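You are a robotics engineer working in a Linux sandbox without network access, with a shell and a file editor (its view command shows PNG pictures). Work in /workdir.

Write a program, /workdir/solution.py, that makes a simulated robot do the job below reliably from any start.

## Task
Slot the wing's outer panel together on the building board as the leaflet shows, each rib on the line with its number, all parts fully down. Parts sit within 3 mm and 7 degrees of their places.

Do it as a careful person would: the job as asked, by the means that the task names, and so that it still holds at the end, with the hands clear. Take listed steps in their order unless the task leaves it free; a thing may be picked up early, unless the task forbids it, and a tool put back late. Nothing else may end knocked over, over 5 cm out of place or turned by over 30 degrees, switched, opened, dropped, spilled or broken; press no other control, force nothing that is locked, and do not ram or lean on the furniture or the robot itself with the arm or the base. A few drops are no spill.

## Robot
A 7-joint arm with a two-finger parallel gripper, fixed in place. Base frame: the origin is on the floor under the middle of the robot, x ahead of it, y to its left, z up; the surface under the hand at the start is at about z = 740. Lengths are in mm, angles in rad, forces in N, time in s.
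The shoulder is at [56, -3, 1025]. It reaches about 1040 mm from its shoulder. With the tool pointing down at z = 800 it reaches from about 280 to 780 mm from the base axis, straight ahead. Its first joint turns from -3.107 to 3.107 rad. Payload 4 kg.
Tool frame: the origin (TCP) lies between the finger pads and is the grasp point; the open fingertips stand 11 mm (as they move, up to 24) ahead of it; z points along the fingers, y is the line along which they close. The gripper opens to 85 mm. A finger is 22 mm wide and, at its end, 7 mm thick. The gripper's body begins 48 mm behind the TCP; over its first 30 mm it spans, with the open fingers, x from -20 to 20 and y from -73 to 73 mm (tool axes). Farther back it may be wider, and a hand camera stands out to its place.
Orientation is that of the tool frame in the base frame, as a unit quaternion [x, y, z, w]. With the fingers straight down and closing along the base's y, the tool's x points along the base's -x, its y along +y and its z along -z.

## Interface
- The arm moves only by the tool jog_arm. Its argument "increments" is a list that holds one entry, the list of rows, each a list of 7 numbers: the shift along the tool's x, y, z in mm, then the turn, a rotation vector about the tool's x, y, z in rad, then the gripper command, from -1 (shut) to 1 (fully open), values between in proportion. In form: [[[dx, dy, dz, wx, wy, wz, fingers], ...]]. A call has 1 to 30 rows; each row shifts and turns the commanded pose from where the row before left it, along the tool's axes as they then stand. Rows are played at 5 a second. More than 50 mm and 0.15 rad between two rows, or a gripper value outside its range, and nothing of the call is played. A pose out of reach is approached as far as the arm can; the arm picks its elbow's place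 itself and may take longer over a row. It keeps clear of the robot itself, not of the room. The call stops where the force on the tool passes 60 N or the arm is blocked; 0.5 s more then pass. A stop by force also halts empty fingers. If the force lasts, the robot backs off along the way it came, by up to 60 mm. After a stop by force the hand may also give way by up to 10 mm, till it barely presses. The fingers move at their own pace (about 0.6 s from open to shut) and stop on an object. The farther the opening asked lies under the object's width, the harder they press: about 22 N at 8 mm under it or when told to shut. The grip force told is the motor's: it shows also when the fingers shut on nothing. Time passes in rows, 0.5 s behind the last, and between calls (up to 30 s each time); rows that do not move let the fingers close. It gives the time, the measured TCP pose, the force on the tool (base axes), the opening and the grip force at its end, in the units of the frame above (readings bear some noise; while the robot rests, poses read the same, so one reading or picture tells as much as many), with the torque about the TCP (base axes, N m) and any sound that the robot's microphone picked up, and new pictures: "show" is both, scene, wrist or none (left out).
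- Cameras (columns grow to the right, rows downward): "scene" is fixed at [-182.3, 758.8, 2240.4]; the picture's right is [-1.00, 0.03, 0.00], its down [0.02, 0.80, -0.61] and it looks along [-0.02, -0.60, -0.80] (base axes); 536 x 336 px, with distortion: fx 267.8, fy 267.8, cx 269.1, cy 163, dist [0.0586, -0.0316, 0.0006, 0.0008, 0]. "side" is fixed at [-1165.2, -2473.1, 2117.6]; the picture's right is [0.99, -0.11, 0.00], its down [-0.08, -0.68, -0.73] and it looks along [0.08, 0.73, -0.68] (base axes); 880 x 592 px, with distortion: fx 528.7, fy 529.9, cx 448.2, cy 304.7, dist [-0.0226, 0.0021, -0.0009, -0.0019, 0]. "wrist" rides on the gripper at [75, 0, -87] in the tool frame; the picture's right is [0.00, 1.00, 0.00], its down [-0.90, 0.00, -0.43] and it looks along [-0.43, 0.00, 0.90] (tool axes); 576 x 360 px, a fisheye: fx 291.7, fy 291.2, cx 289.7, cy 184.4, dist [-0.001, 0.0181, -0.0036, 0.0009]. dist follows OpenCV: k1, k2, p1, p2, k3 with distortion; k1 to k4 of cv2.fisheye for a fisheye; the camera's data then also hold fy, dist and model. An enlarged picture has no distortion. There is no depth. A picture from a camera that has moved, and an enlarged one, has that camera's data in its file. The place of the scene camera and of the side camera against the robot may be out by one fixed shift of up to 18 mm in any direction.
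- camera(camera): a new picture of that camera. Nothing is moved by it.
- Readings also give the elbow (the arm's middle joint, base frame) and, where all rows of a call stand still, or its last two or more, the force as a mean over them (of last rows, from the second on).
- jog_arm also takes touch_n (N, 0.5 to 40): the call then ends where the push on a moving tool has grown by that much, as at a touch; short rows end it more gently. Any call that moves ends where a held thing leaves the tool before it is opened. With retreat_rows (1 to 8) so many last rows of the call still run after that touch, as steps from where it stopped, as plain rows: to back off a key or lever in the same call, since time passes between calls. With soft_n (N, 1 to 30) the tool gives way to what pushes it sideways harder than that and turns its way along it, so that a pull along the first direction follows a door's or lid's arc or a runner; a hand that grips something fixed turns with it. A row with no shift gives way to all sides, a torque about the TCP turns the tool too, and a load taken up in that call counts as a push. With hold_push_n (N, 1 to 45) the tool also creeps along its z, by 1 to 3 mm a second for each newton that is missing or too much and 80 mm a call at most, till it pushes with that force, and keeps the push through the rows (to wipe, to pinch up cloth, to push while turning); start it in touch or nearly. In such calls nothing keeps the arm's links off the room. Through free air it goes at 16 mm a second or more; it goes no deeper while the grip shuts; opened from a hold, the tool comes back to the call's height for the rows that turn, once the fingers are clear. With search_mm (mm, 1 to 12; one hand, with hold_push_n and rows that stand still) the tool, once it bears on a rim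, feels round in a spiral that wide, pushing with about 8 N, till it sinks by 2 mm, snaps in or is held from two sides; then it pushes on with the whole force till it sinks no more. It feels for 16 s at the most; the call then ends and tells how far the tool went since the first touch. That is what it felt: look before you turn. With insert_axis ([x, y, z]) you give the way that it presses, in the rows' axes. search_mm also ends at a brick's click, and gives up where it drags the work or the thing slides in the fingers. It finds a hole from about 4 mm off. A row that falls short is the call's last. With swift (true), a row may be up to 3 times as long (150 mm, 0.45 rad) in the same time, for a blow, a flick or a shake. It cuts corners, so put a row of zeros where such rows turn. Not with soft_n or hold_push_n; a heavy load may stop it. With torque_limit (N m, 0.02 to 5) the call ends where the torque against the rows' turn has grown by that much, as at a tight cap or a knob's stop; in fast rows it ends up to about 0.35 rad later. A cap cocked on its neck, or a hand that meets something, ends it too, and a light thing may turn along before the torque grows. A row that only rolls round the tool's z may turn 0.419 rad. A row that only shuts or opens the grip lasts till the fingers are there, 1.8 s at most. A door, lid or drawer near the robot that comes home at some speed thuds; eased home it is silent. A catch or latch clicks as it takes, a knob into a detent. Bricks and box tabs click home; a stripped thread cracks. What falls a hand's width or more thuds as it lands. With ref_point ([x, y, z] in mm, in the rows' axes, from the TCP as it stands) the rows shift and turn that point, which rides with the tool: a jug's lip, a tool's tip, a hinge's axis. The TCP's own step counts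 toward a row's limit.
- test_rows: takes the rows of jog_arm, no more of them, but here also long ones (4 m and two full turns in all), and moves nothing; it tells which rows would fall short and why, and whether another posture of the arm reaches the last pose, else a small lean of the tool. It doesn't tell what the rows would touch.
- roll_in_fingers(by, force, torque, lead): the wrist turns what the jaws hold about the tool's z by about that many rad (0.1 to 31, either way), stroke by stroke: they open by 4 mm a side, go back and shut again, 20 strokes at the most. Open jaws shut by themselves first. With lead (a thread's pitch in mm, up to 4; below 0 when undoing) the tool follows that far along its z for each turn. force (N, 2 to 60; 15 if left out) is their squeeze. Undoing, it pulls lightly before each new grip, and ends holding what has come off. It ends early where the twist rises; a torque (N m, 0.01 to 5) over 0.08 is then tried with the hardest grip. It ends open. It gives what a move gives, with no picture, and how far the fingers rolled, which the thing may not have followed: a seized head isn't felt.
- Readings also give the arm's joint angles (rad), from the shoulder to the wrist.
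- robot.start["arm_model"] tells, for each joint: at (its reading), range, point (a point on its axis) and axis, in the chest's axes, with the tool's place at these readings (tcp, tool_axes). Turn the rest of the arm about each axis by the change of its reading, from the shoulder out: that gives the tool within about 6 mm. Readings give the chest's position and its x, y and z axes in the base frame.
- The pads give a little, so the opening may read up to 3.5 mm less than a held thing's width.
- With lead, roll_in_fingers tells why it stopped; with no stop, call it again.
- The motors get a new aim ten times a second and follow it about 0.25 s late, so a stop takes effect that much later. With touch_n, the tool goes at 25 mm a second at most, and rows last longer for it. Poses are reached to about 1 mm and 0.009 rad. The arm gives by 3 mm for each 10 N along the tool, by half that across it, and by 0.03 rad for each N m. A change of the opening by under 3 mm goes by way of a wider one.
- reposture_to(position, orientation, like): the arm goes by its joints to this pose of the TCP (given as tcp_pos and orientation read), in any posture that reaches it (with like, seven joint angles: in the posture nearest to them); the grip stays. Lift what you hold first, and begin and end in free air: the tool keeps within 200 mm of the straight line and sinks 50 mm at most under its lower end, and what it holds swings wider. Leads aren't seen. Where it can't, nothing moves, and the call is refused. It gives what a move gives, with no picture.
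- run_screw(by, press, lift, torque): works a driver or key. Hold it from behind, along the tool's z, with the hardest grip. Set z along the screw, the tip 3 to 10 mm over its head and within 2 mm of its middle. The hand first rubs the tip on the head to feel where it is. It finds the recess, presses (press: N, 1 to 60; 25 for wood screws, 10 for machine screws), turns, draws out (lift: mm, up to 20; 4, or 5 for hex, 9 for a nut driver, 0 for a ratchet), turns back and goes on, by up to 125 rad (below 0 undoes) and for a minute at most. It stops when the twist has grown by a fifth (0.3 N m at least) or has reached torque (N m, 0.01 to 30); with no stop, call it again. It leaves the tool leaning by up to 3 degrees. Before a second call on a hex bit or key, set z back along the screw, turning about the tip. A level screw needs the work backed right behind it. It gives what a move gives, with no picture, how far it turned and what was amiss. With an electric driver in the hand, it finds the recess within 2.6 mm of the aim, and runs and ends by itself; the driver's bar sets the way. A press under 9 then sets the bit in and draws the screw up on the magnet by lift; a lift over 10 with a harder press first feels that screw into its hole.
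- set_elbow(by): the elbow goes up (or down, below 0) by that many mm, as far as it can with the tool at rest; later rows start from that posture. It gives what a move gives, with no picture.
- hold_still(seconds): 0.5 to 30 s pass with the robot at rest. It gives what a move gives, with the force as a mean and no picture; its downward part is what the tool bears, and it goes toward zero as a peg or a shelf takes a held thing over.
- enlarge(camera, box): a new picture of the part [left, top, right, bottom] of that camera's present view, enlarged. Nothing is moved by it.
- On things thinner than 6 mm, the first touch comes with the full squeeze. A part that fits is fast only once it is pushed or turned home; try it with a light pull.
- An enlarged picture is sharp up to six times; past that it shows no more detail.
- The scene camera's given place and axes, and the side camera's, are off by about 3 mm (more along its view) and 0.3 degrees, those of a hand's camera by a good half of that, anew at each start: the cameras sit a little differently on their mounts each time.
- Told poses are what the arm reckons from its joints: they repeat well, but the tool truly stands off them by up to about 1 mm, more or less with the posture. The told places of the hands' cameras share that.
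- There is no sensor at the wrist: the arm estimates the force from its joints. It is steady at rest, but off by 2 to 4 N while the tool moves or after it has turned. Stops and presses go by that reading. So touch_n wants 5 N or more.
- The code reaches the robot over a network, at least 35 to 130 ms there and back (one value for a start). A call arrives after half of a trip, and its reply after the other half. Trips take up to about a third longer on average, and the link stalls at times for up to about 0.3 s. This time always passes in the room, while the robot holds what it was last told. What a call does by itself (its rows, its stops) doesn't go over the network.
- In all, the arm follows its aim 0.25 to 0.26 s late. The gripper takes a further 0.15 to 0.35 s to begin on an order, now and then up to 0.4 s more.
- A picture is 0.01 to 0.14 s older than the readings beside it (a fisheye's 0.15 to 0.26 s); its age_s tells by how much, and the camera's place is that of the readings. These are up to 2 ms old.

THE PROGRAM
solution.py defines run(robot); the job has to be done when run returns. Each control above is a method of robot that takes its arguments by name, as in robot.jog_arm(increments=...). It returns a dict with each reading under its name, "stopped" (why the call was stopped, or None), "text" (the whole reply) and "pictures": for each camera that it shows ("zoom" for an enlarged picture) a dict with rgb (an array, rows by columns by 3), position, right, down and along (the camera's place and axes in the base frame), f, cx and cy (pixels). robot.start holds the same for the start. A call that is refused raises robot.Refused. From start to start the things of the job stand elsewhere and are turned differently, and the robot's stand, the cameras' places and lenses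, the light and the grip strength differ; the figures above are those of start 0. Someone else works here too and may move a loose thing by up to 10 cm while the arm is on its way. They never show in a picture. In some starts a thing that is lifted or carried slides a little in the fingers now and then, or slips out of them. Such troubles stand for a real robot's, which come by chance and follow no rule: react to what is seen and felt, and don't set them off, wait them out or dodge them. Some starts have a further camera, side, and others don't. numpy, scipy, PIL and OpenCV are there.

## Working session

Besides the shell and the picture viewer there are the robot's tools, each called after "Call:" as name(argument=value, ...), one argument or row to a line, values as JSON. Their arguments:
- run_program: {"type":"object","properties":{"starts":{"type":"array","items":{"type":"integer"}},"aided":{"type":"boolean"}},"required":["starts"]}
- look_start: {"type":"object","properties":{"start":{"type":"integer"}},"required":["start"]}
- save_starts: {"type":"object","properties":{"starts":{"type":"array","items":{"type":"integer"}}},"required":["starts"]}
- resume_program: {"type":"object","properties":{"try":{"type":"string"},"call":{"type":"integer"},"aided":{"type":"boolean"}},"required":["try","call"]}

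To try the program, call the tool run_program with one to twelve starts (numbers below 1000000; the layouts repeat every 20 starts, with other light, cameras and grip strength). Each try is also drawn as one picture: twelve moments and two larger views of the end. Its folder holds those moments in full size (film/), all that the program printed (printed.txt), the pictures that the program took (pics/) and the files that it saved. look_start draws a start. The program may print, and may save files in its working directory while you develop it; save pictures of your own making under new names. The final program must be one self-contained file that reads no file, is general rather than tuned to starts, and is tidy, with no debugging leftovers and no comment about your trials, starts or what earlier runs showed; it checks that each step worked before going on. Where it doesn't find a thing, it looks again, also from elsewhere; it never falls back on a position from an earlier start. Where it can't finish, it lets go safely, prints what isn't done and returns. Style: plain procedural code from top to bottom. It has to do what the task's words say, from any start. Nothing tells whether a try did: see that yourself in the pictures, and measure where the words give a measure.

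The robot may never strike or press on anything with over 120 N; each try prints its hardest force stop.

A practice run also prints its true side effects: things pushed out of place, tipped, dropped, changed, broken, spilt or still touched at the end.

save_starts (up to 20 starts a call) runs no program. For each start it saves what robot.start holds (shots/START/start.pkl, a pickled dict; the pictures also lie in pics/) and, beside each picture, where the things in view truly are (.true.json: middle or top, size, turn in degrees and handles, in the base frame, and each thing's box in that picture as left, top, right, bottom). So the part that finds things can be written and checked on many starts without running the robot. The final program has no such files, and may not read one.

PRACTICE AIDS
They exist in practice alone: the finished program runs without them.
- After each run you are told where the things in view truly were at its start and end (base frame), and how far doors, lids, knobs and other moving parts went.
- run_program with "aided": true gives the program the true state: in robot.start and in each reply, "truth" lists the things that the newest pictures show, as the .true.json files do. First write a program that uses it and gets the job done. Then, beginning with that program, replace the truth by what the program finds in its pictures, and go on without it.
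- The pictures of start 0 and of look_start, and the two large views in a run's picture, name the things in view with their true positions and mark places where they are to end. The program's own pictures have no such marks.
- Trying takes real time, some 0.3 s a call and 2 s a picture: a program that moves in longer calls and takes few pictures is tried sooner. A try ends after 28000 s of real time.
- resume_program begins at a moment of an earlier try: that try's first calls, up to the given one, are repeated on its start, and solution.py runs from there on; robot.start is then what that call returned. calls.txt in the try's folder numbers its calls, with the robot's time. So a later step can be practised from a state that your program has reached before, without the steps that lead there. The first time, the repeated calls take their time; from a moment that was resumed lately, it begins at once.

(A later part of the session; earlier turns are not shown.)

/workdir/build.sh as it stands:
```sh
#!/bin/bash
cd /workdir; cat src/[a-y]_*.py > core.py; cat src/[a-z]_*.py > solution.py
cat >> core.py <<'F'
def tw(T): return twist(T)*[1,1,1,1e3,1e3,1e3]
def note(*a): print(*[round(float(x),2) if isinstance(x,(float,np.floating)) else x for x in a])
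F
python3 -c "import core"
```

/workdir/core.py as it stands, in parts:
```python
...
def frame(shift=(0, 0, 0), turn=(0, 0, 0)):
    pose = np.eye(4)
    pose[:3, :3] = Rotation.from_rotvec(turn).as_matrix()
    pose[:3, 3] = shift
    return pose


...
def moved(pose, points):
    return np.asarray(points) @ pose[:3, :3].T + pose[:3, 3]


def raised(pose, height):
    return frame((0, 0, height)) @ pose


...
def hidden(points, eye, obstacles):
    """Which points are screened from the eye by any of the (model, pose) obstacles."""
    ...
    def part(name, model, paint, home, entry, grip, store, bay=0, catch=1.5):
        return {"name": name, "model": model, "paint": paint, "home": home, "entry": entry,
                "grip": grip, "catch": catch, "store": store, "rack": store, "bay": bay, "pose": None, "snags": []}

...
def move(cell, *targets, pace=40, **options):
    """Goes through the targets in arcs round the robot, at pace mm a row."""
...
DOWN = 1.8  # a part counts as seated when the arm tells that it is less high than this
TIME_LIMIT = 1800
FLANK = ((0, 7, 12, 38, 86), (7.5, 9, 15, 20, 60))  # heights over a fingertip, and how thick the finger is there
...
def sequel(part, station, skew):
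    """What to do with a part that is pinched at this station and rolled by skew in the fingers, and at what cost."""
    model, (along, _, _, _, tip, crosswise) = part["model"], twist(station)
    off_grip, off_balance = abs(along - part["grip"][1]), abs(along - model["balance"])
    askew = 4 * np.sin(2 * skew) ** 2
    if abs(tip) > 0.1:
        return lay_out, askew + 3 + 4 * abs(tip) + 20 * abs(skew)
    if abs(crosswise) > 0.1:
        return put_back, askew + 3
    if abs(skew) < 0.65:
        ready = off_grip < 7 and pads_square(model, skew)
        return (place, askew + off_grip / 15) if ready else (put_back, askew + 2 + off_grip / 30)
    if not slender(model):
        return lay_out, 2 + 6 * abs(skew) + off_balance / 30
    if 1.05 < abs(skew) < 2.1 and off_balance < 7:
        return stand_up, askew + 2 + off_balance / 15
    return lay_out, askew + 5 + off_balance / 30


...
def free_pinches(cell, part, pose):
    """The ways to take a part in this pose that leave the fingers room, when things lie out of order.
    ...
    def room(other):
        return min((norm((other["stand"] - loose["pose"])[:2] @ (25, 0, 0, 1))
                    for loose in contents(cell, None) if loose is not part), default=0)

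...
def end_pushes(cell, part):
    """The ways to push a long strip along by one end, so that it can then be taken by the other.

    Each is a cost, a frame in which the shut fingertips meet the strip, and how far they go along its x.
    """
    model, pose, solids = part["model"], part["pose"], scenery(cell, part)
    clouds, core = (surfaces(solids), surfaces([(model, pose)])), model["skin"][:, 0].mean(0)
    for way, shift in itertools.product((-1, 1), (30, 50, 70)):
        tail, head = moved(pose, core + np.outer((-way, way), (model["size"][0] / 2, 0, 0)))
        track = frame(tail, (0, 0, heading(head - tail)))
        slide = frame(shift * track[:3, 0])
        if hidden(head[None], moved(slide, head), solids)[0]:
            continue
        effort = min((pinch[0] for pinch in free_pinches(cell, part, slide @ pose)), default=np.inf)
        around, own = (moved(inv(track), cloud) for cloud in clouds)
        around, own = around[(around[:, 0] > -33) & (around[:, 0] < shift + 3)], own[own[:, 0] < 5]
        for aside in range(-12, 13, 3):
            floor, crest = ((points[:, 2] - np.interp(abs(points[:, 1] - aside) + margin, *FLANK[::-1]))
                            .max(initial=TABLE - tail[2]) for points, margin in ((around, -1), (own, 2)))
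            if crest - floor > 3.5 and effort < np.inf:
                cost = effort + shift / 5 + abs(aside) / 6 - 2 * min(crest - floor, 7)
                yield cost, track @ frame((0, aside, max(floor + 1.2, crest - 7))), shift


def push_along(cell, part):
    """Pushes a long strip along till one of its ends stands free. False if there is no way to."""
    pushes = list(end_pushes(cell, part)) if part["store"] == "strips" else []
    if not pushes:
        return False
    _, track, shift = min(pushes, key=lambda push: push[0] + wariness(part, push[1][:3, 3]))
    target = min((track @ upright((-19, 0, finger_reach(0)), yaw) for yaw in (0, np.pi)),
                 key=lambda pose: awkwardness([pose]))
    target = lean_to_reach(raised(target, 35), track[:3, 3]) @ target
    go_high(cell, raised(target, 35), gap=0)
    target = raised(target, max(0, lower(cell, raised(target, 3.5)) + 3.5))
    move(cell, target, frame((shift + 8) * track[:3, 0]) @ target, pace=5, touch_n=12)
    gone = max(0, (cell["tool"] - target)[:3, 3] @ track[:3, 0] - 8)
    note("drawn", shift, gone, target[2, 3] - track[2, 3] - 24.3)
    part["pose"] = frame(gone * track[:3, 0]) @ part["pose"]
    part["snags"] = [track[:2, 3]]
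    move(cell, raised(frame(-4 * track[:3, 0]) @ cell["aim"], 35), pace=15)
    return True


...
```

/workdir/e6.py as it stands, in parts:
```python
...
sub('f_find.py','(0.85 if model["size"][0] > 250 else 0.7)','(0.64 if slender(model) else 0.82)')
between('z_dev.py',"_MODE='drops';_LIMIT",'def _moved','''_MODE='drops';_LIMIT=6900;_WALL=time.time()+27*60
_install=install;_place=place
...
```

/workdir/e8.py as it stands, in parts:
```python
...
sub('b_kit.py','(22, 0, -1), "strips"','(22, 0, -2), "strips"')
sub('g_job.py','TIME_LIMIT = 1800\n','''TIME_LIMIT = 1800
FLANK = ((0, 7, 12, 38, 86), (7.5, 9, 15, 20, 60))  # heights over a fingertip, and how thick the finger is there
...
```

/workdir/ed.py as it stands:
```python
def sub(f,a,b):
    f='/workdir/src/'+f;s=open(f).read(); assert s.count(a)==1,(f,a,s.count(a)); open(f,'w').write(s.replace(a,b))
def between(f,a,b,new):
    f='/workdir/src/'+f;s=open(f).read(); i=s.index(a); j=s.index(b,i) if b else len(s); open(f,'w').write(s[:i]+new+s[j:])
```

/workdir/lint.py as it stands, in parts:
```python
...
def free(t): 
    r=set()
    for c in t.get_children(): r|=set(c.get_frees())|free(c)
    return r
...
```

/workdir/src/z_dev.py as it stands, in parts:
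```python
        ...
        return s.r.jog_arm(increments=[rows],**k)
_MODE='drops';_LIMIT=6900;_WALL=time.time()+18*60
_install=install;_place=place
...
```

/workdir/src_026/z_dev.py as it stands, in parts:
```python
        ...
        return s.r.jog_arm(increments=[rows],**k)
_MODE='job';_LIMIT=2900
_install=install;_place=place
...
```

Call:
run_program(
  starts=[172,173,175,176,177,178,179,180,181,183,184,188],
  aided=true,
)

```text
start 172: the program ran to its end; ended at 590 s after 308 calls; force stops 0; side effects: none; picture: runs/032_start172/film.png
truly, at the start (base frame, mm): main spar middle [288.0, 293.0, 761.0], turned -92.0 degrees; thin spar cap middle [310.0, 292.0, 754.0], turned -92.0 degrees; leading edge middle [333.0, 291.0, 758.0], turned -92.0 degrees; rear spar middle [357.0, 290.0, 758.0], turned -92.0 degrees; trailing edge middle [385.0, 289.0, 757.0], turned -92.0 degrees; top spar middle [412.0, 288.0, 755.0], turned -92.0 degrees; wing rib middle [494.0, 11.0, 761.0], turned -66.0 degrees; wing rib middle [501.0, -16.0, 761.0], turned -66.0 degrees; wing rib middle [519.0, -39.0, 761.0], turned -66.0 degrees; wing rib middle [525.0, -66.0, 761.0], turned -66.0 degrees; wing rib middle [532.0, -94.0, 761.0], turned -66.0 degrees; wing rib middle [551.0, -116.0, 761.0], turned -66.0 degrees; wing rib middle [558.0, -144.0, 761.0], turned -66.0 degrees; wing rib middle [574.0, -167.0, 761.0], turned -66.0 degrees; wing rib middle [578.0, -196.0, 761.0], turned -66.0 degrees; wing rib middle [594.0, -220.0, 761.0], turned -66.0 degrees
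truly, at the end (base frame, mm): main spar middle [509.0, 275.0, 764.0], turned -90.0 degrees; thin spar cap middle [308.0, 292.0, 754.0], turned -92.0 degrees; leading edge middle [467.0, 274.0, 761.0], turned -88.0 degrees; rear spar middle [571.0, 275.0, 761.0], turned -90.0 degrees; trailing edge middle [491.0, 273.0, 766.0], turned -89.0 degrees; top spar middle [410.0, 288.0, 755.0], turned -92.0 degrees; wing rib middle [494.0, 11.0, 761.0], turned -66.0 degrees; wing rib middle [501.0, -16.0, 761.0], turned -66.0 degrees; wing rib middle [519.0, -39.0, 761.0], turned -66.0 degrees; wing rib middle [525.0, -66.0, 761.0], turned -66.0 degrees; wing rib middle [532.0, -94.0, 761.0], turned -66.0 degrees; wing rib middle [551.0, -116.0, 761.0], turned -66.0 degrees; wing rib middle [558.0, -144.0, 761.0], turned -66.0 degrees; wing rib middle [574.0, -167.0, 761.0], turned -66.0 degrees; wing rib middle [578.0, -196.0, 761.0], turned -66.0 degrees; wing rib middle [594.0, -220.0, 761.0], turned -66.0 degrees

start 173: the program ran to its end; ended at 621 s after 325 calls; force stops 0; side effects: none; picture: runs/032_start173/film.png
truly, at the start (base frame, mm): main spar middle [59.0, 422.0, 761.0], turned -45.0 degrees; thin spar cap middle [75.0, 438.0, 754.0], turned -45.0 degrees; leading edge middle [91.0, 454.0, 758.0], turned -45.0 degrees; rear spar middle [109.0, 471.0, 758.0], turned -45.0 degrees; trailing edge middle [128.0, 490.0, 757.0], turned -45.0 degrees; top spar middle [148.0, 509.0, 755.0], turned -45.0 degrees; wing rib middle [375.0, 435.0, 761.0], turned -40.0 degrees; wing rib middle [394.0, 413.0, 761.0], turned -40.0 degrees; wing rib middle [420.0, 402.0, 761.0], turned -40.0 degrees; wing rib middle [438.0, 379.0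, 761.0], turned -40.0 degrees; wing rib middle [457.0, 358.0, 761.0], turned -40.0 degrees; wing rib middle [484.0, 346.0, 761.0], turned -40.0 degrees; wing rib middle [502.0, 325.0, 761.0], turned -40.0 degrees; wing rib middle [528.0, 311.0, 761.0], turned -40.0 degrees; wing rib middle [544.0, 288.0, 761.0], turned -40.0 degrees; wing rib middle [569.0, 273.0, 761.0], turned -40.0 degrees
truly, at the end (base frame, mm): main spar middle [202.0, 589.0, 764.0], turned -45.0 degrees; thin spar cap middle [75.0, 435.0, 754.0], turned -44.0 degrees; leading edge middle [171.0, 560.0, 761.0], turned -43.0 degrees; rear spar middle [245.0, 633.0, 761.0], turned -45.0 degrees; trailing edge middle [133.0, 492.0, 757.0], turned -43.0 degrees; top spar middle [147.0, 509.0, 755.0], turned -44.0 degrees; wing rib middle [375.0, 435.0, 761.0], turned -40.0 degrees; wing rib middle [394.0, 413.0, 761.0], turned -40.0 degrees; wing rib middle [420.0, 402.0, 761.0], turned -40.0 degrees; wing rib middle [438.0, 379.0, 761.0], turned -40.0 degrees; wing rib middle [457.0, 358.0, 761.0], turned -40.0 degrees; wing rib middle [484.0, 346.0, 761.0], turned -40.0 degrees; wing rib middle [502.0, 325.0, 761.0], turned -40.0 degrees; wing rib middle [528.0, 311.0, 761.0], turned -40.0 degrees; wing rib middle [544.0, 288.0, 761.0], turned -40.0 degrees; wing rib middle [569.0, 273.0, 761.0], turned -40.0 degrees

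start 175: the program ran to its end; ended at 557 s after 267 calls; force stops 0; side effects: none; picture: runs/032_start175/film.png
truly, at the start (base frame, mm): main spar middle [193.0, 433.0, 761.0], turned -43.0 degrees; thin spar cap middle [209.0, 449.0, 754.0], turned -43.0 degrees; leading edge middle [224.0, 466.0, 758.0], turned -43.0 degrees; rear spar middle [241.0, 483.0, 758.0], turned -43.0 degrees; trailing edge middle [260.0, 503.0, 757.0], turned -43.0 degrees; top spar middle [279.0, 523.0, 755.0], turned -43.0 degrees; wing rib middle [562.0, 407.0, 761.0], turned -41.0 degrees; wing rib middle [580.0, 386.0, 761.0], turned -41.0 degrees; wing rib middle [607.0, 373.0, 761.0], turned -41.0 degrees; wing rib middle [624.0, 351.0, 761.0], turned -41.0 degrees; wing rib middle [642.0, 329.0, 761.0], turned -41.0 degrees; wing rib middle [669.0, 316.0, 761.0], turned -41.0 degrees; wing rib middle [687.0, 295.0, 761.0], turned -41.0 degrees; wing rib middle [712.0, 281.0, 761.0], turned -41.0 degrees; wing rib middle [728.0, 256.0, 761.0], turned -41.0 degrees; wing rib middle [752.0, 241.0, 761.0], turned -41.0 degrees
truly, at the end (base frame, mm): main spar middle [343.0, 589.0, 764.0], turned -45.0 degrees; thin spar cap middle [208.0, 448.0, 754.0], turned -43.0 degrees; leading edge middle [313.0, 559.0, 761.0], turned -43.0 degrees; rear spar middle [387.0, 633.0, 761.0], turned -45.0 degrees; trailing edge middle [336.0, 576.0, 767.0], turned -46.0 degrees; top spar middle [278.0, 522.0, 755.0], turned -43.0 degrees; wing rib middle [562.0, 407.0, 761.0], turned -41.0 degrees; wing rib middle [580.0, 386.0, 761.0], turned -41.0 degrees; wing rib middle [607.0, 373.0, 761.0], turned -41.0 degrees; wing rib middle [624.0, 351.0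, 761.0], turned -41.0 degrees; wing rib middle [642.0, 329.0, 761.0], turned -41.0 degrees; wing rib middle [669.0, 316.0, 761.0], turned -41.0 degrees; wing rib middle [687.0, 295.0, 761.0], turned -41.0 degrees; wing rib middle [712.0, 281.0, 761.0], turned -41.0 degrees; wing rib middle [728.0, 256.0, 761.0], turned -41.0 degrees; wing rib middle [752.0, 241.0, 761.0], turned -41.0 degrees

start 176: the program ran to its end; ended at 556 s after 286 calls; force stops 0; side effects: none; picture: runs/032_start176/film.png
truly, at the start (base frame, mm): main spar middle [127.0, 427.0, 761.0], turned -47.0 degrees; thin spar cap middle [143.0, 442.0, 754.0], turned -47.0 degrees; leading edge middle [160.0, 458.0, 758.0], turned -47.0 degrees; rear spar middle [178.0, 474.0, 758.0], turned -47.0 degrees; trailing edge middle [198.0, 493.0, 757.0], turned -47.0 degrees; top spar middle [218.0, 512.0, 755.0], turned -47.0 degrees; wing rib middle [501.0, 357.0, 761.0], turned -31.0 degrees; wing rib middle [523.0, 339.0, 761.0], turned -31.0 degrees; wing rib middle [551.0, 331.0, 761.0], turned -31.0 degrees; wing rib middle [572.0, 312.0, 761.0], turned -31.0 degrees; wing rib middle [593.0, 294.0, 761.0], turned -31.0 degrees; wing rib middle [621.0, 286.0, 761.0], turned -31.0 degrees; wing rib middle [643.0, 268.0, 761.0], turned -31.0 degrees; wing rib middle [670.0, 258.0, 761.0], turned -31.0 degrees; wing rib middle [690.0, 237.0, 761.0], turned -31.0 degrees; wing rib middle [716.0, 226.0, 761.0], turned -31.0 degrees
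truly, at the end (base frame, mm): main spar middle [308.0, 553.0, 764.0], turned -45.0 degrees; thin spar cap middle [152.0, 452.0, 754.0], turned -48.0 degrees; leading edge middle [278.0, 523.0, 761.0], turned -43.0 degrees; rear spar middle [351.0, 597.0, 761.0], turned -45.0 degrees; trailing edge middle [290.0, 562.0, 781.0], turned -49.0 degrees; top spar middle [228.0, 521.0, 755.0], turned -48.0 degrees; wing rib middle [501.0, 357.0, 761.0], turned -31.0 degrees; wing rib middle [523.0, 339.0, 761.0], turned -31.0 degrees; wing rib middle [551.0, 331.0, 761.0], turned -31.0 degrees; wing rib middle [572.0, 312.0, 761.0], turned -31.0 degrees; wing rib middle [593.0, 294.0, 761.0], turned -31.0 degrees; wing rib middle [621.0, 286.0, 761.0], turned -31.0 degrees; wing rib middle [643.0, 268.0, 761.0], turned -31.0 degrees; wing rib middle [670.0, 258.0, 761.0], turned -31.0 degrees; wing rib middle [690.0, 237.0, 761.0], turned -31.0 degrees; wing rib middle [716.0, 226.0, 761.0], turned -31.0 degrees

start 177: the program ran to its end; ended at 588 s after 352 calls; force stops 0; side effects: none; picture: runs/032_start177/film.png
truly, at the start (base frame, mm): main spar middle [234.0, 317.0, 761.0], turned -48.0 degrees; thin spar cap middle [250.0, 332.0, 754.0], turned -48.0 degrees; leading edge middle [267.0, 348.0, 758.0], turned -48.0 degrees; rear spar middle [285.0, 364.0, 758.0], turned -48.0 degrees; trailing edge middle [306.0, 382.0, 757.0], turned -48.0 degrees; top spar middle [326.0, 401.0, 755.0], turned -48.0 degrees; wing rib middle [587.0, 326.0, 761.0], turned -46.0 degrees; wing rib middle [604.0, 302.0, 761.0], turned -46.0 degrees; wing rib middle [629.0, 288.0, 761.0], turned -46.0 degrees; wing rib middle [644.0, 263.0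, 761.0], turned -46.0 degrees; wing rib middle [660.0, 240.0, 761.0], turned -46.0 degrees; wing rib middle [685.0, 225.0, 761.0], turned -46.0 degrees; wing rib middle [701.0, 202.0, 761.0], turned -46.0 degrees; wing rib middle [725.0, 186.0, 761.0], turned -46.0 degrees; wing rib middle [739.0, 160.0, 761.0], turned -46.0 degrees; wing rib middle [761.0, 143.0, 761.0], turned -46.0 degrees
truly, at the end (base frame, mm): main spar middle [378.0, 483.0, 764.0], turned -45.0 degrees; thin spar cap middle [271.0, 344.0, 754.0], turned -45.0 degrees; leading edge middle [348.0, 453.0, 761.0], turned -43.0 degrees; rear spar middle [422.0, 527.0, 761.0], turned -45.0 degrees; trailing edge middle [318.0, 389.0, 758.0], turned -45.0 degrees; top spar middle [344.0, 416.0, 755.0], turned -45.0 degrees; wing rib middle [587.0, 326.0, 761.0], turned -46.0 degrees; wing rib middle [604.0, 302.0, 761.0], turned -46.0 degrees; wing rib middle [629.0, 288.0, 761.0], turned -46.0 degrees; wing rib middle [644.0, 263.0, 761.0], turned -46.0 degrees; wing rib middle [660.0, 240.0, 761.0], turned -46.0 degrees; wing rib middle [685.0, 225.0, 761.0], turned -46.0 degrees; wing rib middle [701.0, 202.0, 761.0], turned -46.0 degrees; wing rib middle [725.0, 186.0, 761.0], turned -46.0 degrees; wing rib middle [739.0, 160.0, 761.0], turned -46.0 degrees; wing rib middle [761.0, 143.0, 761.0], turned -46.0 degrees

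start 178: the program ran to its end; ended at 595 s after 346 calls; force stops 0; side effects: none; picture: runs/032_start178/film.png
truly, at the start (base frame, mm): main spar middle [194.0, 301.0, 761.0], turned -45.0 degrees; thin spar cap middle [210.0, 316.0, 754.0], turned -45.0 degrees; leading edge middle [226.0, 332.0, 758.0], turned -45.0 degrees; rear spar middle [243.0, 349.0, 758.0], turned -45.0 degrees; trailing edge middle [263.0, 369.0, 757.0], turned -45.0 degrees; top spar middle [282.0, 388.0, 755.0], turned -45.0 degrees; wing rib middle [554.0, 244.0, 761.0], turned -40.0 degrees; wing rib middle [573.0, 223.0, 761.0], turned -40.0 degrees; wing rib middle [599.0, 211.0, 761.0], turned -40.0 degrees; wing rib middle [617.0, 189.0, 761.0], turned -40.0 degrees; wing rib middle [636.0, 167.0, 761.0], turned -40.0 degrees; wing rib middle [662.0, 155.0, 761.0], turned -40.0 degrees; wing rib middle [681.0, 134.0, 761.0], turned -40.0 degrees; wing rib middle [706.0, 120.0, 761.0], turned -40.0 degrees; wing rib middle [722.0, 96.0, 761.0], turned -40.0 degrees; wing rib middle [747.0, 82.0, 761.0], turned -40.0 degrees
truly, at the end (base frame, mm):

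start 179: the program ran to its end; ended at 621 s after 310 calls; force stops 0; side effects: none; picture: runs/032_start179/film.png
truly, at the start (base frame, mm): main spar middle [292.0, 253.0, 761.0], turned -91.0 degrees; thin spar cap middle [314.0, 253.0, 754.0], turned -91.0 degrees; leading edge middle [337.0, 252.0, 758.0], turned -91.0 degrees; rear spar middle [361.0, 252.0, 758.0], turned -91.0 degrees; trailing edge middle [389.0, 251.0, 757.0], turned -91.0 degrees; top spar middle [416.0, 251.0, 755.0], turned -91.0 degrees; wing rib middle [544.0, -71.0, 761.0], turned -90.0 degrees; wing rib middle [539.0, -99.0, 761.0], turned -90.0 degrees; wing rib middle [547.0, -127.0, 761.0], turned -90.0 degrees; wing rib middle [541.0, -155.0, 761.0], turned -90.0 degrees; wing rib middle [536.0, -183.0, 761.0], turned -90.0 degrees; wing rib middle [544.0, -211.0, 761.0], turned -90.0 degrees; wing rib middle [539.0, -239.0, 761.0], turned -90.0 degrees; wing rib middle [545.0, -267.0, 761.0], turned -90.0 degrees; wing rib middle [537.0, -295.0, 761.0], turned -90.0 degrees; wing rib middle [541.0, -323.0, 761.0], turned -90.0 degrees
truly, at the end (base frame, mm): main spar middle [509.0, 224.0, 764.0], turned -90.0 degrees; thin spar cap middle [291.0, 254.0, 754.0], turned -91.0 degrees; leading edge middle [467.0, 225.0, 761.0], turned -88.0 degrees; rear spar middle [571.0, 224.0, 761.0], turned -90.0 degrees; trailing edge middle [585.0, 219.0, 772.0], turned -95.0 degrees; top spar middle [393.0, 252.0, 755.0], turned -91.0 degrees; wing rib middle [544.0, -71.0, 761.0], turned -90.0 degrees; wing rib middle [539.0, -99.0, 761.0], turned -90.0 degrees; wing rib middle [547.0, -127.0, 761.0], turned -90.0 degrees; wing rib middle [541.0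, -155.0, 761.0], turned -90.0 degrees; wing rib middle [536.0, -183.0, 761.0], turned -90.0 degrees; wing rib middle [544.0, -211.0, 761.0], turned -90.0 degrees; wing rib middle [539.0, -239.0, 761.0], turned -90.0 degrees; wing rib middle [545.0, -267.0, 761.0], turned -90.0 degrees; wing rib middle [537.0, -295.0, 761.0], turned -90.0 degrees; wing rib middle [541.0, -323.0, 761.0], turned -90.0 degrees

start 180: the program ran to its end; ended at 549 s after 273 calls; force stops 0; side effects: none; picture: runs/032_start180/film.png
truly, at the start (base frame, mm): main spar middle [301.0, 111.0, 761.0], turned -90.0 degrees; thin spar cap middle [323.0, 111.0, 754.0], turned -90.0 degrees; leading edge middle [346.0, 111.0, 758.0], turned -90.0 degrees; rear spar middle [370.0, 111.0, 758.0], turned -90.0 degrees; trailing edge middle [398.0, 112.0, 757.0], turned -90.0 degrees; top spar middle [425.0, 112.0, 755.0], turned -90.0 degrees; wing rib middle [535.0, -215.0, 761.0], turned -79.0 degrees; wing rib middle [536.0, -244.0, 761.0], turned -79.0 degrees; wing rib middle [549.0, -270.0, 761.0], turned -79.0 degrees; wing rib middle [549.0, -298.0, 761.0], turned -79.0 degrees; wing rib middle [550.0, -326.0, 761.0], turned -79.0 degrees; wing rib middle [563.0, -352.0, 761.0], turned -79.0 degrees; wing rib middle [564.0, -381.0, 761.0], turned -79.0 degrees; wing rib middle [574.0, -407.0, 761.0], turned -79.0 degrees; wing rib middle [572.0, -436.0, 761.0], turned -79.0 degrees; wing rib middle [582.0, -463.0, 761.0], turned -79.0 degrees
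truly, at the end (base frame, mm): main spar middle [509.0, 74.0, 764.0], turned -90.0 degrees; thin spar cap middle [334.0, 112.0, 754.0], turned -89.0 degrees; leading edge middle [467.0, 74.0, 761.0], turned -88.0 degrees; rear spar middle [571.0, 75.0, 761.0], turned -90.0 degrees; trailing edge middle [403.0, 112.0, 760.0], turned -90.0 degrees; top spar middle [436.0, 113.0, 755.0], turned -89.0 degrees; wing rib middle [535.0, -215.0, 761.0], turned -79.0 degrees; wing rib middle [536.0, -244.0, 761.0], turned -79.0 degrees; wing rib middle [549.0, -270.0, 761.0], turned -79.0 degrees; wing rib middle [549.0, -298.0, 761.0], turned -79.0 degrees; wing rib middle [550.0, -326.0, 761.0], turned -79.0 degrees; wing rib middle [563.0, -352.0, 761.0], turned -79.0 degrees; wing rib middle [564.0, -381.0, 761.0], turned -79.0 degrees; wing rib middle [574.0, -407.0, 761.0], turned -79.0 degrees; wing rib middle [572.0, -436.0, 761.0], turned -79.0 degrees; wing rib middle [582.0, -463.0, 761.0], turned -79.0 degrees

start 181: the program ran to its end; ended at 531 s after 285 calls; force stops 0; side effects: none; picture: runs/032_start181/film.png
truly, at the start (base frame, mm): main spar middle [232.0, 386.0, 761.0], turned -43.0 degrees; thin spar cap middle [247.0, 402.0, 754.0], turned -43.0 degrees; leading edge middle [263.0, 419.0, 758.0], turned -43.0 degrees; rear spar middle [279.0, 436.0, 758.0], turned -43.0 degrees; trailing edge middle [298.0, 457.0, 757.0], turned -43.0 degrees; top spar middle [317.0, 476.0, 755.0], turned -43.0 degrees; wing rib middle [622.0, 384.0, 761.0], turned -53.0 degrees; wing rib middle [636.0, 359.0, 761.0], turned -53.0 degrees; wing rib middle [659.0, 342.0, 761.0], turned -53.0 degrees; wing rib middle [672.0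, 316.0, 761.0], turned -53.0 degrees; wing rib middle [685.0, 291.0, 761.0], turned -53.0 degrees; wing rib middle [708.0, 274.0, 761.0], turned -53.0 degrees; wing rib middle [722.0, 249.0, 761.0], turned -53.0 degrees; wing rib middle [743.0, 230.0, 761.0], turned -53.0 degrees; wing rib middle [754.0, 203.0, 761.0], turned -53.0 degrees; wing rib middle [774.0, 183.0, 761.0], turned -53.0 degrees
truly, at the end (base frame, mm): main spar middle [378.0, 554.0, 764.0], turned -45.0 degrees; thin spar cap middle [250.0, 406.0, 754.0], turned -43.0 degrees; leading edge middle [348.0, 524.0, 761.0], turned -43.0 degrees; rear spar middle [422.0, 597.0, 761.0], turned -45.0 degrees; trailing edge middle [373.0, 538.0, 767.0], turned -45.0 degrees; top spar middle [320.0, 481.0, 755.0], turned -43.0 degrees; wing rib middle [622.0, 384.0, 761.0], turned -53.0 degrees; wing rib middle [636.0, 359.0, 761.0], turned -53.0 degrees; wing rib middle [659.0, 342.0, 761.0], turned -53.0 degrees; wing rib middle [672.0, 316.0, 761.0], turned -53.0 degrees; wing rib middle [685.0, 291.0, 761.0], turned -53.0 degrees; wing rib middle [708.0, 274.0, 761.0], turned -53.0 degrees; wing rib middle [722.0, 249.0, 761.0], turned -53.0 degrees; wing rib middle [743.0, 230.0, 761.0], turned -53.0 degrees; wing rib middle [754.0, 203.0, 761.0], turned -53.0 degrees; wing rib middle [774.0, 183.0, 761.0], turned -53.0 degrees

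start 183: the program ran to its end; ended at 556 s after 251 calls; force stops 0; side effects: none; picture: runs/032_start183/film.png
truly, at the start (base frame, mm): main spar middle [43.0, 438.0, 761.0], turned -43.0 degrees; thin spar cap middle [58.0, 454.0, 754.0], turned -43.0 degrees; leading edge middle [74.0, 471.0, 758.0], turned -43.0 degrees; rear spar middle [90.0, 489.0, 758.0], turned -43.0 degrees; trailing edge middle [109.0, 509.0, 757.0], turned -43.0 degrees; top spar middle [127.0, 529.0, 755.0], turned -43.0 degrees; wing rib middle [405.0, 455.0, 761.0], turned -55.0 degrees; wing rib middle [418.0, 429.0, 761.0], turned -55.0 degrees; wing rib middle [440.0, 411.0, 761.0], turned -55.0 degrees; wing rib middle [452.0, 385.0, 761.0], turned -55.0 degrees; wing rib middle [464.0, 359.0, 761.0], turned -55.0 degrees; wing rib middle [486.0, 341.0, 761.0], turned -55.0 degrees; wing rib middle [499.0, 315.0, 761.0], turned -55.0 degrees; wing rib middle [520.0, 296.0, 761.0], turned -55.0 degrees; wing rib middle [529.0, 268.0, 761.0], turned -55.0 degrees; wing rib middle [549.0, 248.0, 761.0], turned -55.0 degrees
truly, at the end (base frame, mm): main spar middle [202.0, 589.0, 764.0], turned -45.0 degrees; thin spar cap middle [41.0, 433.0, 754.0], turned -42.0 degrees; leading edge middle [172.0, 560.0, 761.0], turned -43.0 degrees; rear spar middle [245.0, 633.0, 761.0], turned -45.0 degrees; trailing edge middle [146.0, 545.0, 751.0], turned -45.0 degrees; top spar middle [109.0, 509.0, 755.0], turned -42.0 degrees; wing rib middle [405.0, 455.0, 761.0], turned -55.0 degrees; wing rib middle [418.0, 429.0, 761.0], turned -55.0 degrees; wing rib middle [440.0, 411.0, 761.0], turned -55.0 degrees; wing rib middle [452.0, 385.0, 761.0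], turned -55.0 degrees; wing rib middle [464.0, 359.0, 761.0], turned -55.0 degrees; wing rib middle [486.0, 341.0, 761.0], turned -55.0 degrees; wing rib middle [499.0, 315.0, 761.0], turned -55.0 degrees; wing rib middle [520.0, 296.0, 761.0], turned -55.0 degrees; wing rib middle [529.0, 268.0, 761.0], turned -55.0 degrees; wing rib middle [549.0, 248.0, 761.0], turned -55.0 degrees

start 184: the program ran to its end; ended at 598 s after 306 calls; force stops 0; side effects: none; picture: runs/032_start184/film.png
truly, at the start (base frame, mm): main spar middle [169.0, 326.0, 761.0], turned -45.0 degrees; thin spar cap middle [185.0, 341.0, 754.0], turned -45.0 degrees; leading edge middle [201.0, 357.0, 758.0], turned -45.0 degrees; rear spar middle [218.0, 375.0, 758.0], turned -45.0 degrees; trailing edge middle [237.0, 394.0, 757.0], turned -45.0 degrees; top spar middle [257.0, 414.0, 755.0], turned -45.0 degrees; wing rib middle [511.0, 299.0, 761.0], turned -43.0 degrees; wing rib middle [528.0, 277.0, 761.0], turned -43.0 degrees; wing rib middle [554.0, 263.0, 761.0], turned -43.0 degrees; wing rib middle [571.0, 240.0, 761.0], turned -43.0 degrees; wing rib middle [589.0, 218.0, 761.0], turned -43.0 degrees; wing rib middle [614.0, 205.0, 761.0], turned -43.0 degrees; wing rib middle [632.0, 183.0, 761.0], turned -43.0 degrees; wing rib middle [656.0, 168.0, 761.0], turned -43.0 degrees; wing rib middle [672.0, 143.0, 761.0], turned -43.0 degrees; wing rib middle [695.0, 127.0, 761.0], turned -43.0 degrees
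truly, at the end (base frame, mm): main spar middle [308.0, 483.0, 764.0], turned -45.0 degrees; thin spar cap middle [195.0, 350.0, 754.0], turned -45.0 degrees; leading edge middle [278.0, 453.0, 761.0], turned -43.0 degrees; rear spar middle [352.0, 526.0, 761.0], turned -45.0 degrees; trailing edge middle [246.0, 401.0, 759.0], turned -44.0 degrees; top spar middle [274.0, 427.0, 760.0], turned -44.0 degrees; wing rib middle [511.0, 299.0, 761.0], turned -43.0 degrees; wing rib middle [528.0, 277.0, 761.0], turned -43.0 degrees; wing rib middle [554.0, 263.0, 761.0], turned -43.0 degrees; wing rib middle [571.0, 240.0, 761.0], turned -43.0 degrees; wing rib middle [589.0, 218.0, 761.0], turned -43.0 degrees; wing rib middle [614.0, 205.0, 761.0], turned -43.0 degrees; wing rib middle [632.0, 183.0, 761.0], turned -43.0 degrees; wing rib middle [656.0, 168.0, 761.0], turned -43.0 degrees; wing rib middle [672.0, 143.0, 761.0], turned -43.0 degrees; wing rib middle [695.0, 127.0, 761.0], turned -43.0 degrees

start 188: the program ran to its end; ended at 578 s after 310 calls; force stops 0; side effects: none; picture: runs/032_start188/film.png
truly, at the start (base frame, mm): main spar middle [253.0, 454.0, 761.0], turned -44.0 degrees; thin spar cap middle [269.0, 470.0, 754.0], turned -44.0 degrees; leading edge middle [285.0, 486.0, 758.0], turned -44.0 degrees; rear spar middle [302.0, 503.0, 758.0], turned -44.0 degrees; trailing edge middle [321.0, 523.0, 757.0], turned -44.0 degrees; top spar middle [340.0, 543.0, 755.0], turned -44.0 degrees; wing rib middle [609.0, 445.0, 761.0], turned -53.0 degrees; wing rib middle [622.0, 419.0, 761.0], turned -53.0 degrees; wing rib middle [645.0, 402.0, 761.0], turned -53.0 degrees; wing rib middle [658.0, 376.0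, 761.0], turned -53.0 degrees; wing rib middle [671.0, 351.0, 761.0], turned -53.0 degrees; wing rib middle [694.0, 333.0, 761.0], turned -53.0 degrees; wing rib middle [707.0, 308.0, 761.0], turned -53.0 degrees; wing rib middle [728.0, 289.0, 761.0], turned -53.0 degrees; wing rib middle [739.0, 262.0, 761.0], turned -53.0 degrees; wing rib middle [759.0, 242.0, 761.0], turned -53.0 degrees
truly, at the end (base frame, mm): main spar middle [378.0, 624.0, 764.0], turned -45.0 degrees; thin spar cap middle [269.0, 468.0, 754.0], turned -44.0 degrees; leading edge middle [348.0, 594.0, 761.0], turned -43.0 degrees; rear spar middle [422.0, 669.0, 761.0], turned -45.0 degrees; trailing edge middle [383.0, 600.0, 767.0], turned -45.0 degrees; top spar middle [340.0, 542.0, 755.0], turned -44.0 degrees; wing rib middle [609.0, 445.0, 761.0], turned -53.0 degrees; wing rib middle [622.0, 419.0, 761.0], turned -53.0 degrees; wing rib middle [645.0, 402.0, 761.0], turned -53.0 degrees; wing rib middle [658.0, 376.0, 761.0], turned -53.0 degrees; wing rib middle [671.0, 351.0, 761.0], turned -53.0 degrees; wing rib middle [694.0, 333.0, 761.0], turned -53.0 degrees; wing rib middle [707.0, 308.0, 761.0], turned -53.0 degrees; wing rib middle [728.0, 289.0, 761.0], turned -53.0 degrees; wing rib middle [739.0, 262.0, 761.0], turned -53.0 degrees; wing rib middle [759.0, 242.0, 761.0], turned -53.0 degrees
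```

```bash
cd /workdir; cp -r src src_032; python3 dr.py 032 | sed 's/short//g; s/put_back/PB/g; s/lay_out/LO/g; s/DROP L lost/DROP/g;s/DROP lost/DROP/g; s/trailing edge/TE/g; s/\[[0-9]*\]top spar://' | tr -s ' \n' ' ' | sed 's/== /\n/g'
```

```text
032_start172 [23]leading edge: seat-2.8 [27]TE: DROP [32]S(z766 p0 r41 a0.92) nofree drawn50 11.34 0.25 nofree drawn30 0.37 -0.0 nofree drawn30 0.6 -0.0 nofree drawn30 0.45 -0.0 nofree drawn30 0.45 0.4 nofree drawn30 0.57 -0.0 nofree drawn30 0.16 -0.0 nofree drawn30 0.49 -0.0 nofree drawn30 0.5 -0.0 nofree drawn30 0.55 -0.0 nofree drawn30 0.66 0.08 nofree drawn30 0.16 -0.0 [61]S(z766 p0 r41 a0.88) nofree limit END[61] 
032_start173 [19]rear spar: L lost [24]S(z763 p0 r2 a0.84) [34]TE: DROP [39]S(z774 p2 r90 a0.92) G(0.2 LO x0 z3 sk-1.7) laid2.33 -0.0 0.96 [44]S(z760 p-0 r19 a0.91) DROP [50]S(z769 p-2 r11 a0.85) G(-0.3 PB x150 z-4 sk-0.2) put1.37 [55]S(z756 p-0 r-178 a0.94) laid-2.57 -0.18 -2.43 [61]S(z757 p-0 r-150 a0.99) laid-2.32 -0.17 -2.34 [67]S(z757 p-0 r-150 a0.99) laid-1.81 -0.17 -2.34 [73]S(z757 p-0 r-150 a0.99) limit END[73] 
032_start175 [27]TE: DROP [32]S(z760 p0 r-0 a0.95) nofree drawn30 30.62 2.13 G(1.0 PB x180 z-1 sk0.0) L [41]S(z760 p-0 r5 a0.89) DROP [47]S(z763 p-0 r-158 a0.77) nofree [47]SLIDE(h32,-1,-6) [49]rib 1: [54]S(z763 p-0 r-154 a0.82) nofree [54]SLIDE(h32,-1,-6) [56]rib 1: [61]S(z763 p-0 r-153 a0.79) nofree [61]SLIDE(h32,-1,-6) [63]rib 1: [68]S(z763 p-0 r-153 a0.8) nofree [70]SLIDE(h32,-1,-6) limit END[70] 
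032_start176 [27]TE: DROP [32]S(z764 p-0 r26 a0.76) G(0.5 PB x0 z-1 sk-0.5) put2.84 [37]S(z759 p0 r-15 a1.0) DROP [43]S(z761 p2 r79 a0.24) ? hunt1.02 [47]S(z766 p-1 r15 a0.88) G(-0.2 place x0 z-1 sk-0.1) DROP [52]S(z763 p-0 r21 a0.87) G(-0.2 PB x-25 z0 sk-0.5) put2.61 [57]S(z759 p1 r1 a0.9) DROP [63]S(z780 p5 r29 a0.89) limit END[63] 
032_start177 [15]main spar: seat-2.48 [27]TE: DROP [32]S(z771 p-4 r1 a0.96) G(-0.3 place x0 z-2 sk-0.0) DROP [37]S(z763 p-0 r23 a0.95) G(1.1 PB x0 z1 sk-0.4) put2.95 [42]S(z759 p1 r3 a0.97) DROP [48]S(z765 p-2 r-0 a0.88) nofree drawn30 30.15 0.67 G(0.1 PB x175 z-2 sk0.0) put-2.53 DROP [58]S(z764 p0 r25 a0.9) G(0.4 PB x-5 z-0 sk-0.5) put4.85 [63]S(z760 p-0 r-16 a0.99) DROP [71]S(z759 p1 r169 a0.9) laid0.47 0.0 2.15 limit END[74] 
032_start178 [23]leading edge: seat-2.77 [27]TE: DROP [32]S(z759 p0 r-1 a0.95) G(1.1 PB x170 z-1 sk0.0) put-1.01 [37]S(z756 p0 r2 a0.98) DROP [43]S(z764 p0 r24 a0.89) G(0.3 PB x0 z-0 sk-0.5) put4.88 [48]S(z760 p-0 r-17 a0.96) DROP [54]S(z762 p-0 r-164 a0.96) G(-1.0 LO x0 z7 sk2.8) laid-2.47 -0.14 -2.55 [59]S(z760 p0 r14 a0.9) DROP [65]S(z764 p-0 r28 a0.92) G(-0.5 PB x0 z-1 sk-0.5) put3.05 DROP [75]S(z756 p0 r-150 a0.99) limit END[75] 
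032_start179 [23]leading edge: seat-2.93 [27]TE: DROP [32]S(z751 p0 r67 a0.82) nofree [35]thin spar cap: nofree drawn30 29.97 0.41 [42]S(z745 p-0 r0 a0.85) G(0.6 PB x-180 z-1 sk-0.0) put-1.57 DROP [50]S(z771 p4 r1 a0.93) G(-0.1 PB x-35 z-1 sk-0.0) put-1.26 [55]S(z757 p-0 r1 a0.99) DROP [61]S(z772 p4 r0 a0.95) G(0.1 PB x-30 z-1 sk-0.0) put-1.16 [66]S(z757 p-0 r1 a0.98) DROP [74]S(z769 p-4 r167 a0.85) limit END[74] 
032_start180 [27]TE: DROP [32]S(z779 p-0 r-4 a0.51) ? hunt0.95 [36]S(z765 p-0 r90 a0.94) G(-0.5 LO x0 z3 sk-1.7) laid0.48 0.0 0.97 [41]S(z760 p0 r19 a0.93) lost [47]S(z760 p0 r23 a0.96) DROP [56]S(z785 p7 r30 a0.53) ? hunt0.97 [60]S(z764 p-0 r28 a0.92) G(-0.6 PB x0 z-1 sk-0.5) put3.55 [65]S(z760 p-0 r-18 a0.86) limit END[65] 
032_start181 [37]TE: DROP [42]S(z774 p-4 r-10 a0.93) G(-0.5 place x5 z-3 sk0.1) DROP [47]S(z764 p-0 r23 a0.87) G(0.7 PB x0 z1 sk-0.4) put4.45 [52]S(z757 p-0 r2 a0.91) DROP [58]S(z766 p-0 r56 a0.91) nofree [58]SLIDE(h35,-1,-4) [60]rib 1: [65]S(z766 p-0 r56 a0.9) nofree [65]SLIDE(h35,-1,-4) [67]rib 1: [72]S(z766 p-0 r56 a0.92) nofree [72]SLIDE(h35,-1,-4) limit END[72] 
032_start183 [23]leading edge: seat-3.48 [29]S(z762 p0 r3 a0.64) [30]TE: DROP [35]S(z760 p0 r0 a0) ? hunt0.75 [39]S(z767 p-1 r14 a0.68) G(-0.9 place x0 z-3 sk-0.1) DROP [44]S(z764 p-0 r24 a0.69) G(-0.4 PB x0 z1 sk-0.4) put2.9 [49]S(z759 p-1 r2 a0.91) DROP [55]S(z750 p-0 r84 a0.75) nofree [58]thin spar cap: limit END[61] 
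032_start184 [27]TE: DROP [32]S(z763 p-0 r17 a0.77) G(0.5 PB x-25 z2 sk-0.3) put0.84 [37]S(z757 p-0 r4 a0.91) DROP [43]S(z765 p-2 r1 a0.91) G(-0.5 place x0 z-2 sk-0.0) DROP [48]S(z763 p-0 r21 a0.83) G(-0.1 PB x-5 z0 sk-0.5) put3.0 [53]S(z760 p1 r5 a0.88) DROP [59]S(z765 p-0 r29 a0.75) G(-0.2 PB x0 z-2 sk-0.4) put1.51 [64]S(z760 p1 r5 a0.9) limit END[65] 
032_start188 [27]TE: DROP [32]S(z759 p-0 r-0 a0.94) G(1.0 PB x55 z-1 sk0.0) put-0.21 DROP [40]S(z763 p0 r23 a0.89) nofree drawn30 30.02 1.7 G(-0.8 PB x190 z-3 sk-0.1) put-3.4 DROP [50]S(z776 p-5 r0 a0.94) G(-0.1 PB x50 z-2 sk-0.0) put-1.88 DROP [58]S(z771 p-4 r1 a0.92) G(0.9 PB x55 z-2 sk0.1) put0.22 [65]S(z759 p0 r14 a0.86) DROP limit END[70] 
```

```bash
cd /workdir && python3 - <<'E'
from ed import *
sub('g_job.py','''        if hidden(head[None], moved(slide, head), solids)[0]:
            continue
        effort = min((pinch[0] for pinch in free_pinches(cell, part, slide @ pose)), default=np.inf)
''','''        blocked = hidden(head[None], moved(slide, head), solids)[0]
        effort = 60 if blocked else min((pinch[0] for pinch in free_pinches(cell, part, slide @ pose)), default=60)
''')
sub('g_job.py',' > 3.5 and effort < np.inf:',' > 3.5:')
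sub('g_job.py','''track @ frame((0, aside, max(floor + 1.2, crest - 7))), shift
''','''track @ frame((0, aside, max(floor + 1.2, crest - 7))), shift, np.sign(aside + 0.1)
''')
sub('g_job.py','''    Each is a cost, a frame in which the shut fingertips meet the strip, and how far they go along its x.
''','''    Each is a cost, a frame in which the shut fingertips meet the strip, how far they go along its x,
    and the side on which there is more room.
''')
sub('g_job.py','''    """Pushes a long strip along till one of its ends stands free. False if there is no way to."""
''','''    """Pushes a long strip along till one of its ends stands free. False if the fingers can't get at an end.

    If it comes up against something, its near end is worked up and aside instead.
    """
''')
sub('g_job.py','_, track, shift = min(','_, track, shift, side = min(')
between('g_job.py','''    part["pose"] = frame(gone * track[:3, 0]) @ part["pose"]
''','''    move(cell, raised(frame(-4''','''    part["pose"] = frame(gone * track[:3, 0]) @ part["pose"]
    part["snags"] = [track[:2, 3]]
    if gone < shift - 10:
        move(cell, *(frame(track[:3, :3] @ (2.5, aside, 14)) @ cell["aim"] for aside in (0, 20 * side)), pace=4)
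''')
sub('g_job.py','TIME_LIMIT = 1800','TIME_LIMIT = 1500')
sub('z_dev.py',"_MODE='drops'","_MODE='job'")
sub('z_dev.py','18*60','36*60')
E
sed -i 's/{e\[2\]}/{e[2:]}/' o8.py; ./build.sh && python3 lint.py core.py | grep -v "^unused [a-z_]* [a-z_]*$"; sed -n '/^def push_along/,/^def way_out/p' src/g_job.py
OMP_NUM_THREADS=1 python3 o8.py "032_start172:32:trailing edge" "032_start175:47:trailing edge" "032_start181:58:trailing edge" "031_start169:32:trailing edge"; OMP_NUM_THREADS=1 python3 fake.py "032_start181:58:trailing edge"; grep -B3 -A1 "TROUBLE" runs/032_start173/notes.txt | head -8 | cut -c1-160
```

```text
undefined find trouble
undefined stand_up snap
undefined place trouble
unused globals ['run']
def push_along(cell, part):
    """Pushes a long strip along till one of its ends stands free. False if the fingers can't get at an end.

    If it comes up against something, its near end is worked up and aside instead.
    """
    pushes = list(end_pushes(cell, part)) if part["store"] == "strips" else []
    if not pushes:
        return False
    _, track, shift, side = min(pushes, key=lambda push: push[0] + wariness(part, push[1][:3, 3]))
    target = min((track @ upright((-19, 0, finger_reach(0)), yaw) for yaw in (0, np.pi)),
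                 key=lambda pose: awkwardness([pose]))
    target = lean_to_reach(raised(target, 35), track[:3, 3]) @ target
    go_high(cell, raised(target, 35), gap=0)
    target = raised(target, max(0, lower(cell, raised(target, 3.5)) + 3.5))
    move(cell, target, frame((shift + 8) * track[:3, 0]) @ target, pace=5, touch_n=12)
    gone = max(0, (cell["tool"] - target)[:3, 3] @ track[:3, 0] - 8)
    note("drawn", shift, gone, target[2, 3] - track[2, 3] - 24.3)
    part["pose"] = frame(gone * track[:3, 0]) @ part["pose"]
    part["snags"] = [track[:2, 3]]
    if gone < shift - 10:
        move(cell, *(frame(track[:3, :3] @ (2.5, aside, 14)) @ cell["aim"] for aside in (0, 20 * side)), pace=4)
    move(cell, raised(frame(-4 * track[:3, 0]) @ cell["aim"], 35), pace=15)
    return True


def way_out(cell, part):
start172:32: B[-9.5, -18.1, 11.1, 1.2, 0.1, 40.9] PUSH c6 [-204.9, -24.2, 7.3] (50, np.float64(-1.0)) 7s way [ 0. -4.]
start175:47: B[3.4, -12.6, 7.9, -0.5, -0.4, -157.9] way [-0. -6.]
start181:58: B[7.0, -14.5, 11.4, -0.5, -0.0, 56.2] way [-0. -4.]
start169:32: B[7.6, 2.1, 16.9, -0.3, 0.1, 114.7] way [0. 0.]
032_start181:58:trailing edge: no free pinch | slide [ 0. 0. 740.] [373. 537.9 774.73] -1.0 -4.01 | no free pinch | drawn 70 70.0 0.0 | grasp [ 0. -0. 0.] put_back [190. -6.59 -5.29 -0.58] 29.61 | put back -4.0 | grasp [-0. 0. 0.] place [ 0. 0.01 -2.04 0. ] 28.01 | seated trailing edge -3.5 => board
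[19] grasp [ 0.3 -1.1  0.2] place [0.  0.  2.5 0. ] 10
[19] EVENT 137.1 stopped in row 7: the held thing left the tool; the commande [218.2, 585.4, 845.7] 0.0 [2.1, 0.1, -0.6] {}
[19] SHORT [  5.3 -64.2 -19.9  -1.5  -0.5  10.9]
[19] TROUBLE rear spar lost 137.1 [218.2, 585.4, 845.7] 0.0
[19] TRUTH [('rear spar', [108.0, 475.0, 763.0], -45.0, 0)]
--
[34] grasp [ 0.8  0.8 -1.5] place [ 0.  0. -2.  0.] 28
[34] DROP
```

```bash
cd /workdir && ./build.sh && grep -n "_MODE\|_WALL" solution.py | head && wc -l solution.py src/*.py && cat final.sh
```

```text
1596:    if r['time']>_LIMIT or time.time()>_WALL: raise TimeoutError('dev limit')
1618:_MODE='job';_LIMIT=6900;_WALL=time.time()+36*60
1661:    if _MODE=='moved': install=_moved
1662:    try:(_all_steps if _MODE=='drops' else _run)(_Dropper(robot))
  1666 solution.py
   157 src/a_geom.py
   122 src/b_kit.py
   136 src/c_see.py
   118 src/d_search.py
   177 src/e_arm.py
   301 src/f_find.py
   559 src/g_job.py
    96 src/z_dev.py
  3332 total
#!/bin/bash
cd /workdir; cat src/[a-y]_*.py | grep -v '^ *\(note\|trouble\|snap\)(' > solution.py; python3 -c "import solution"; python3 -m pyflakes solution.py 2>&1 | head; wc solution.py; awk 'length>124' solution.py | wc -l
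```

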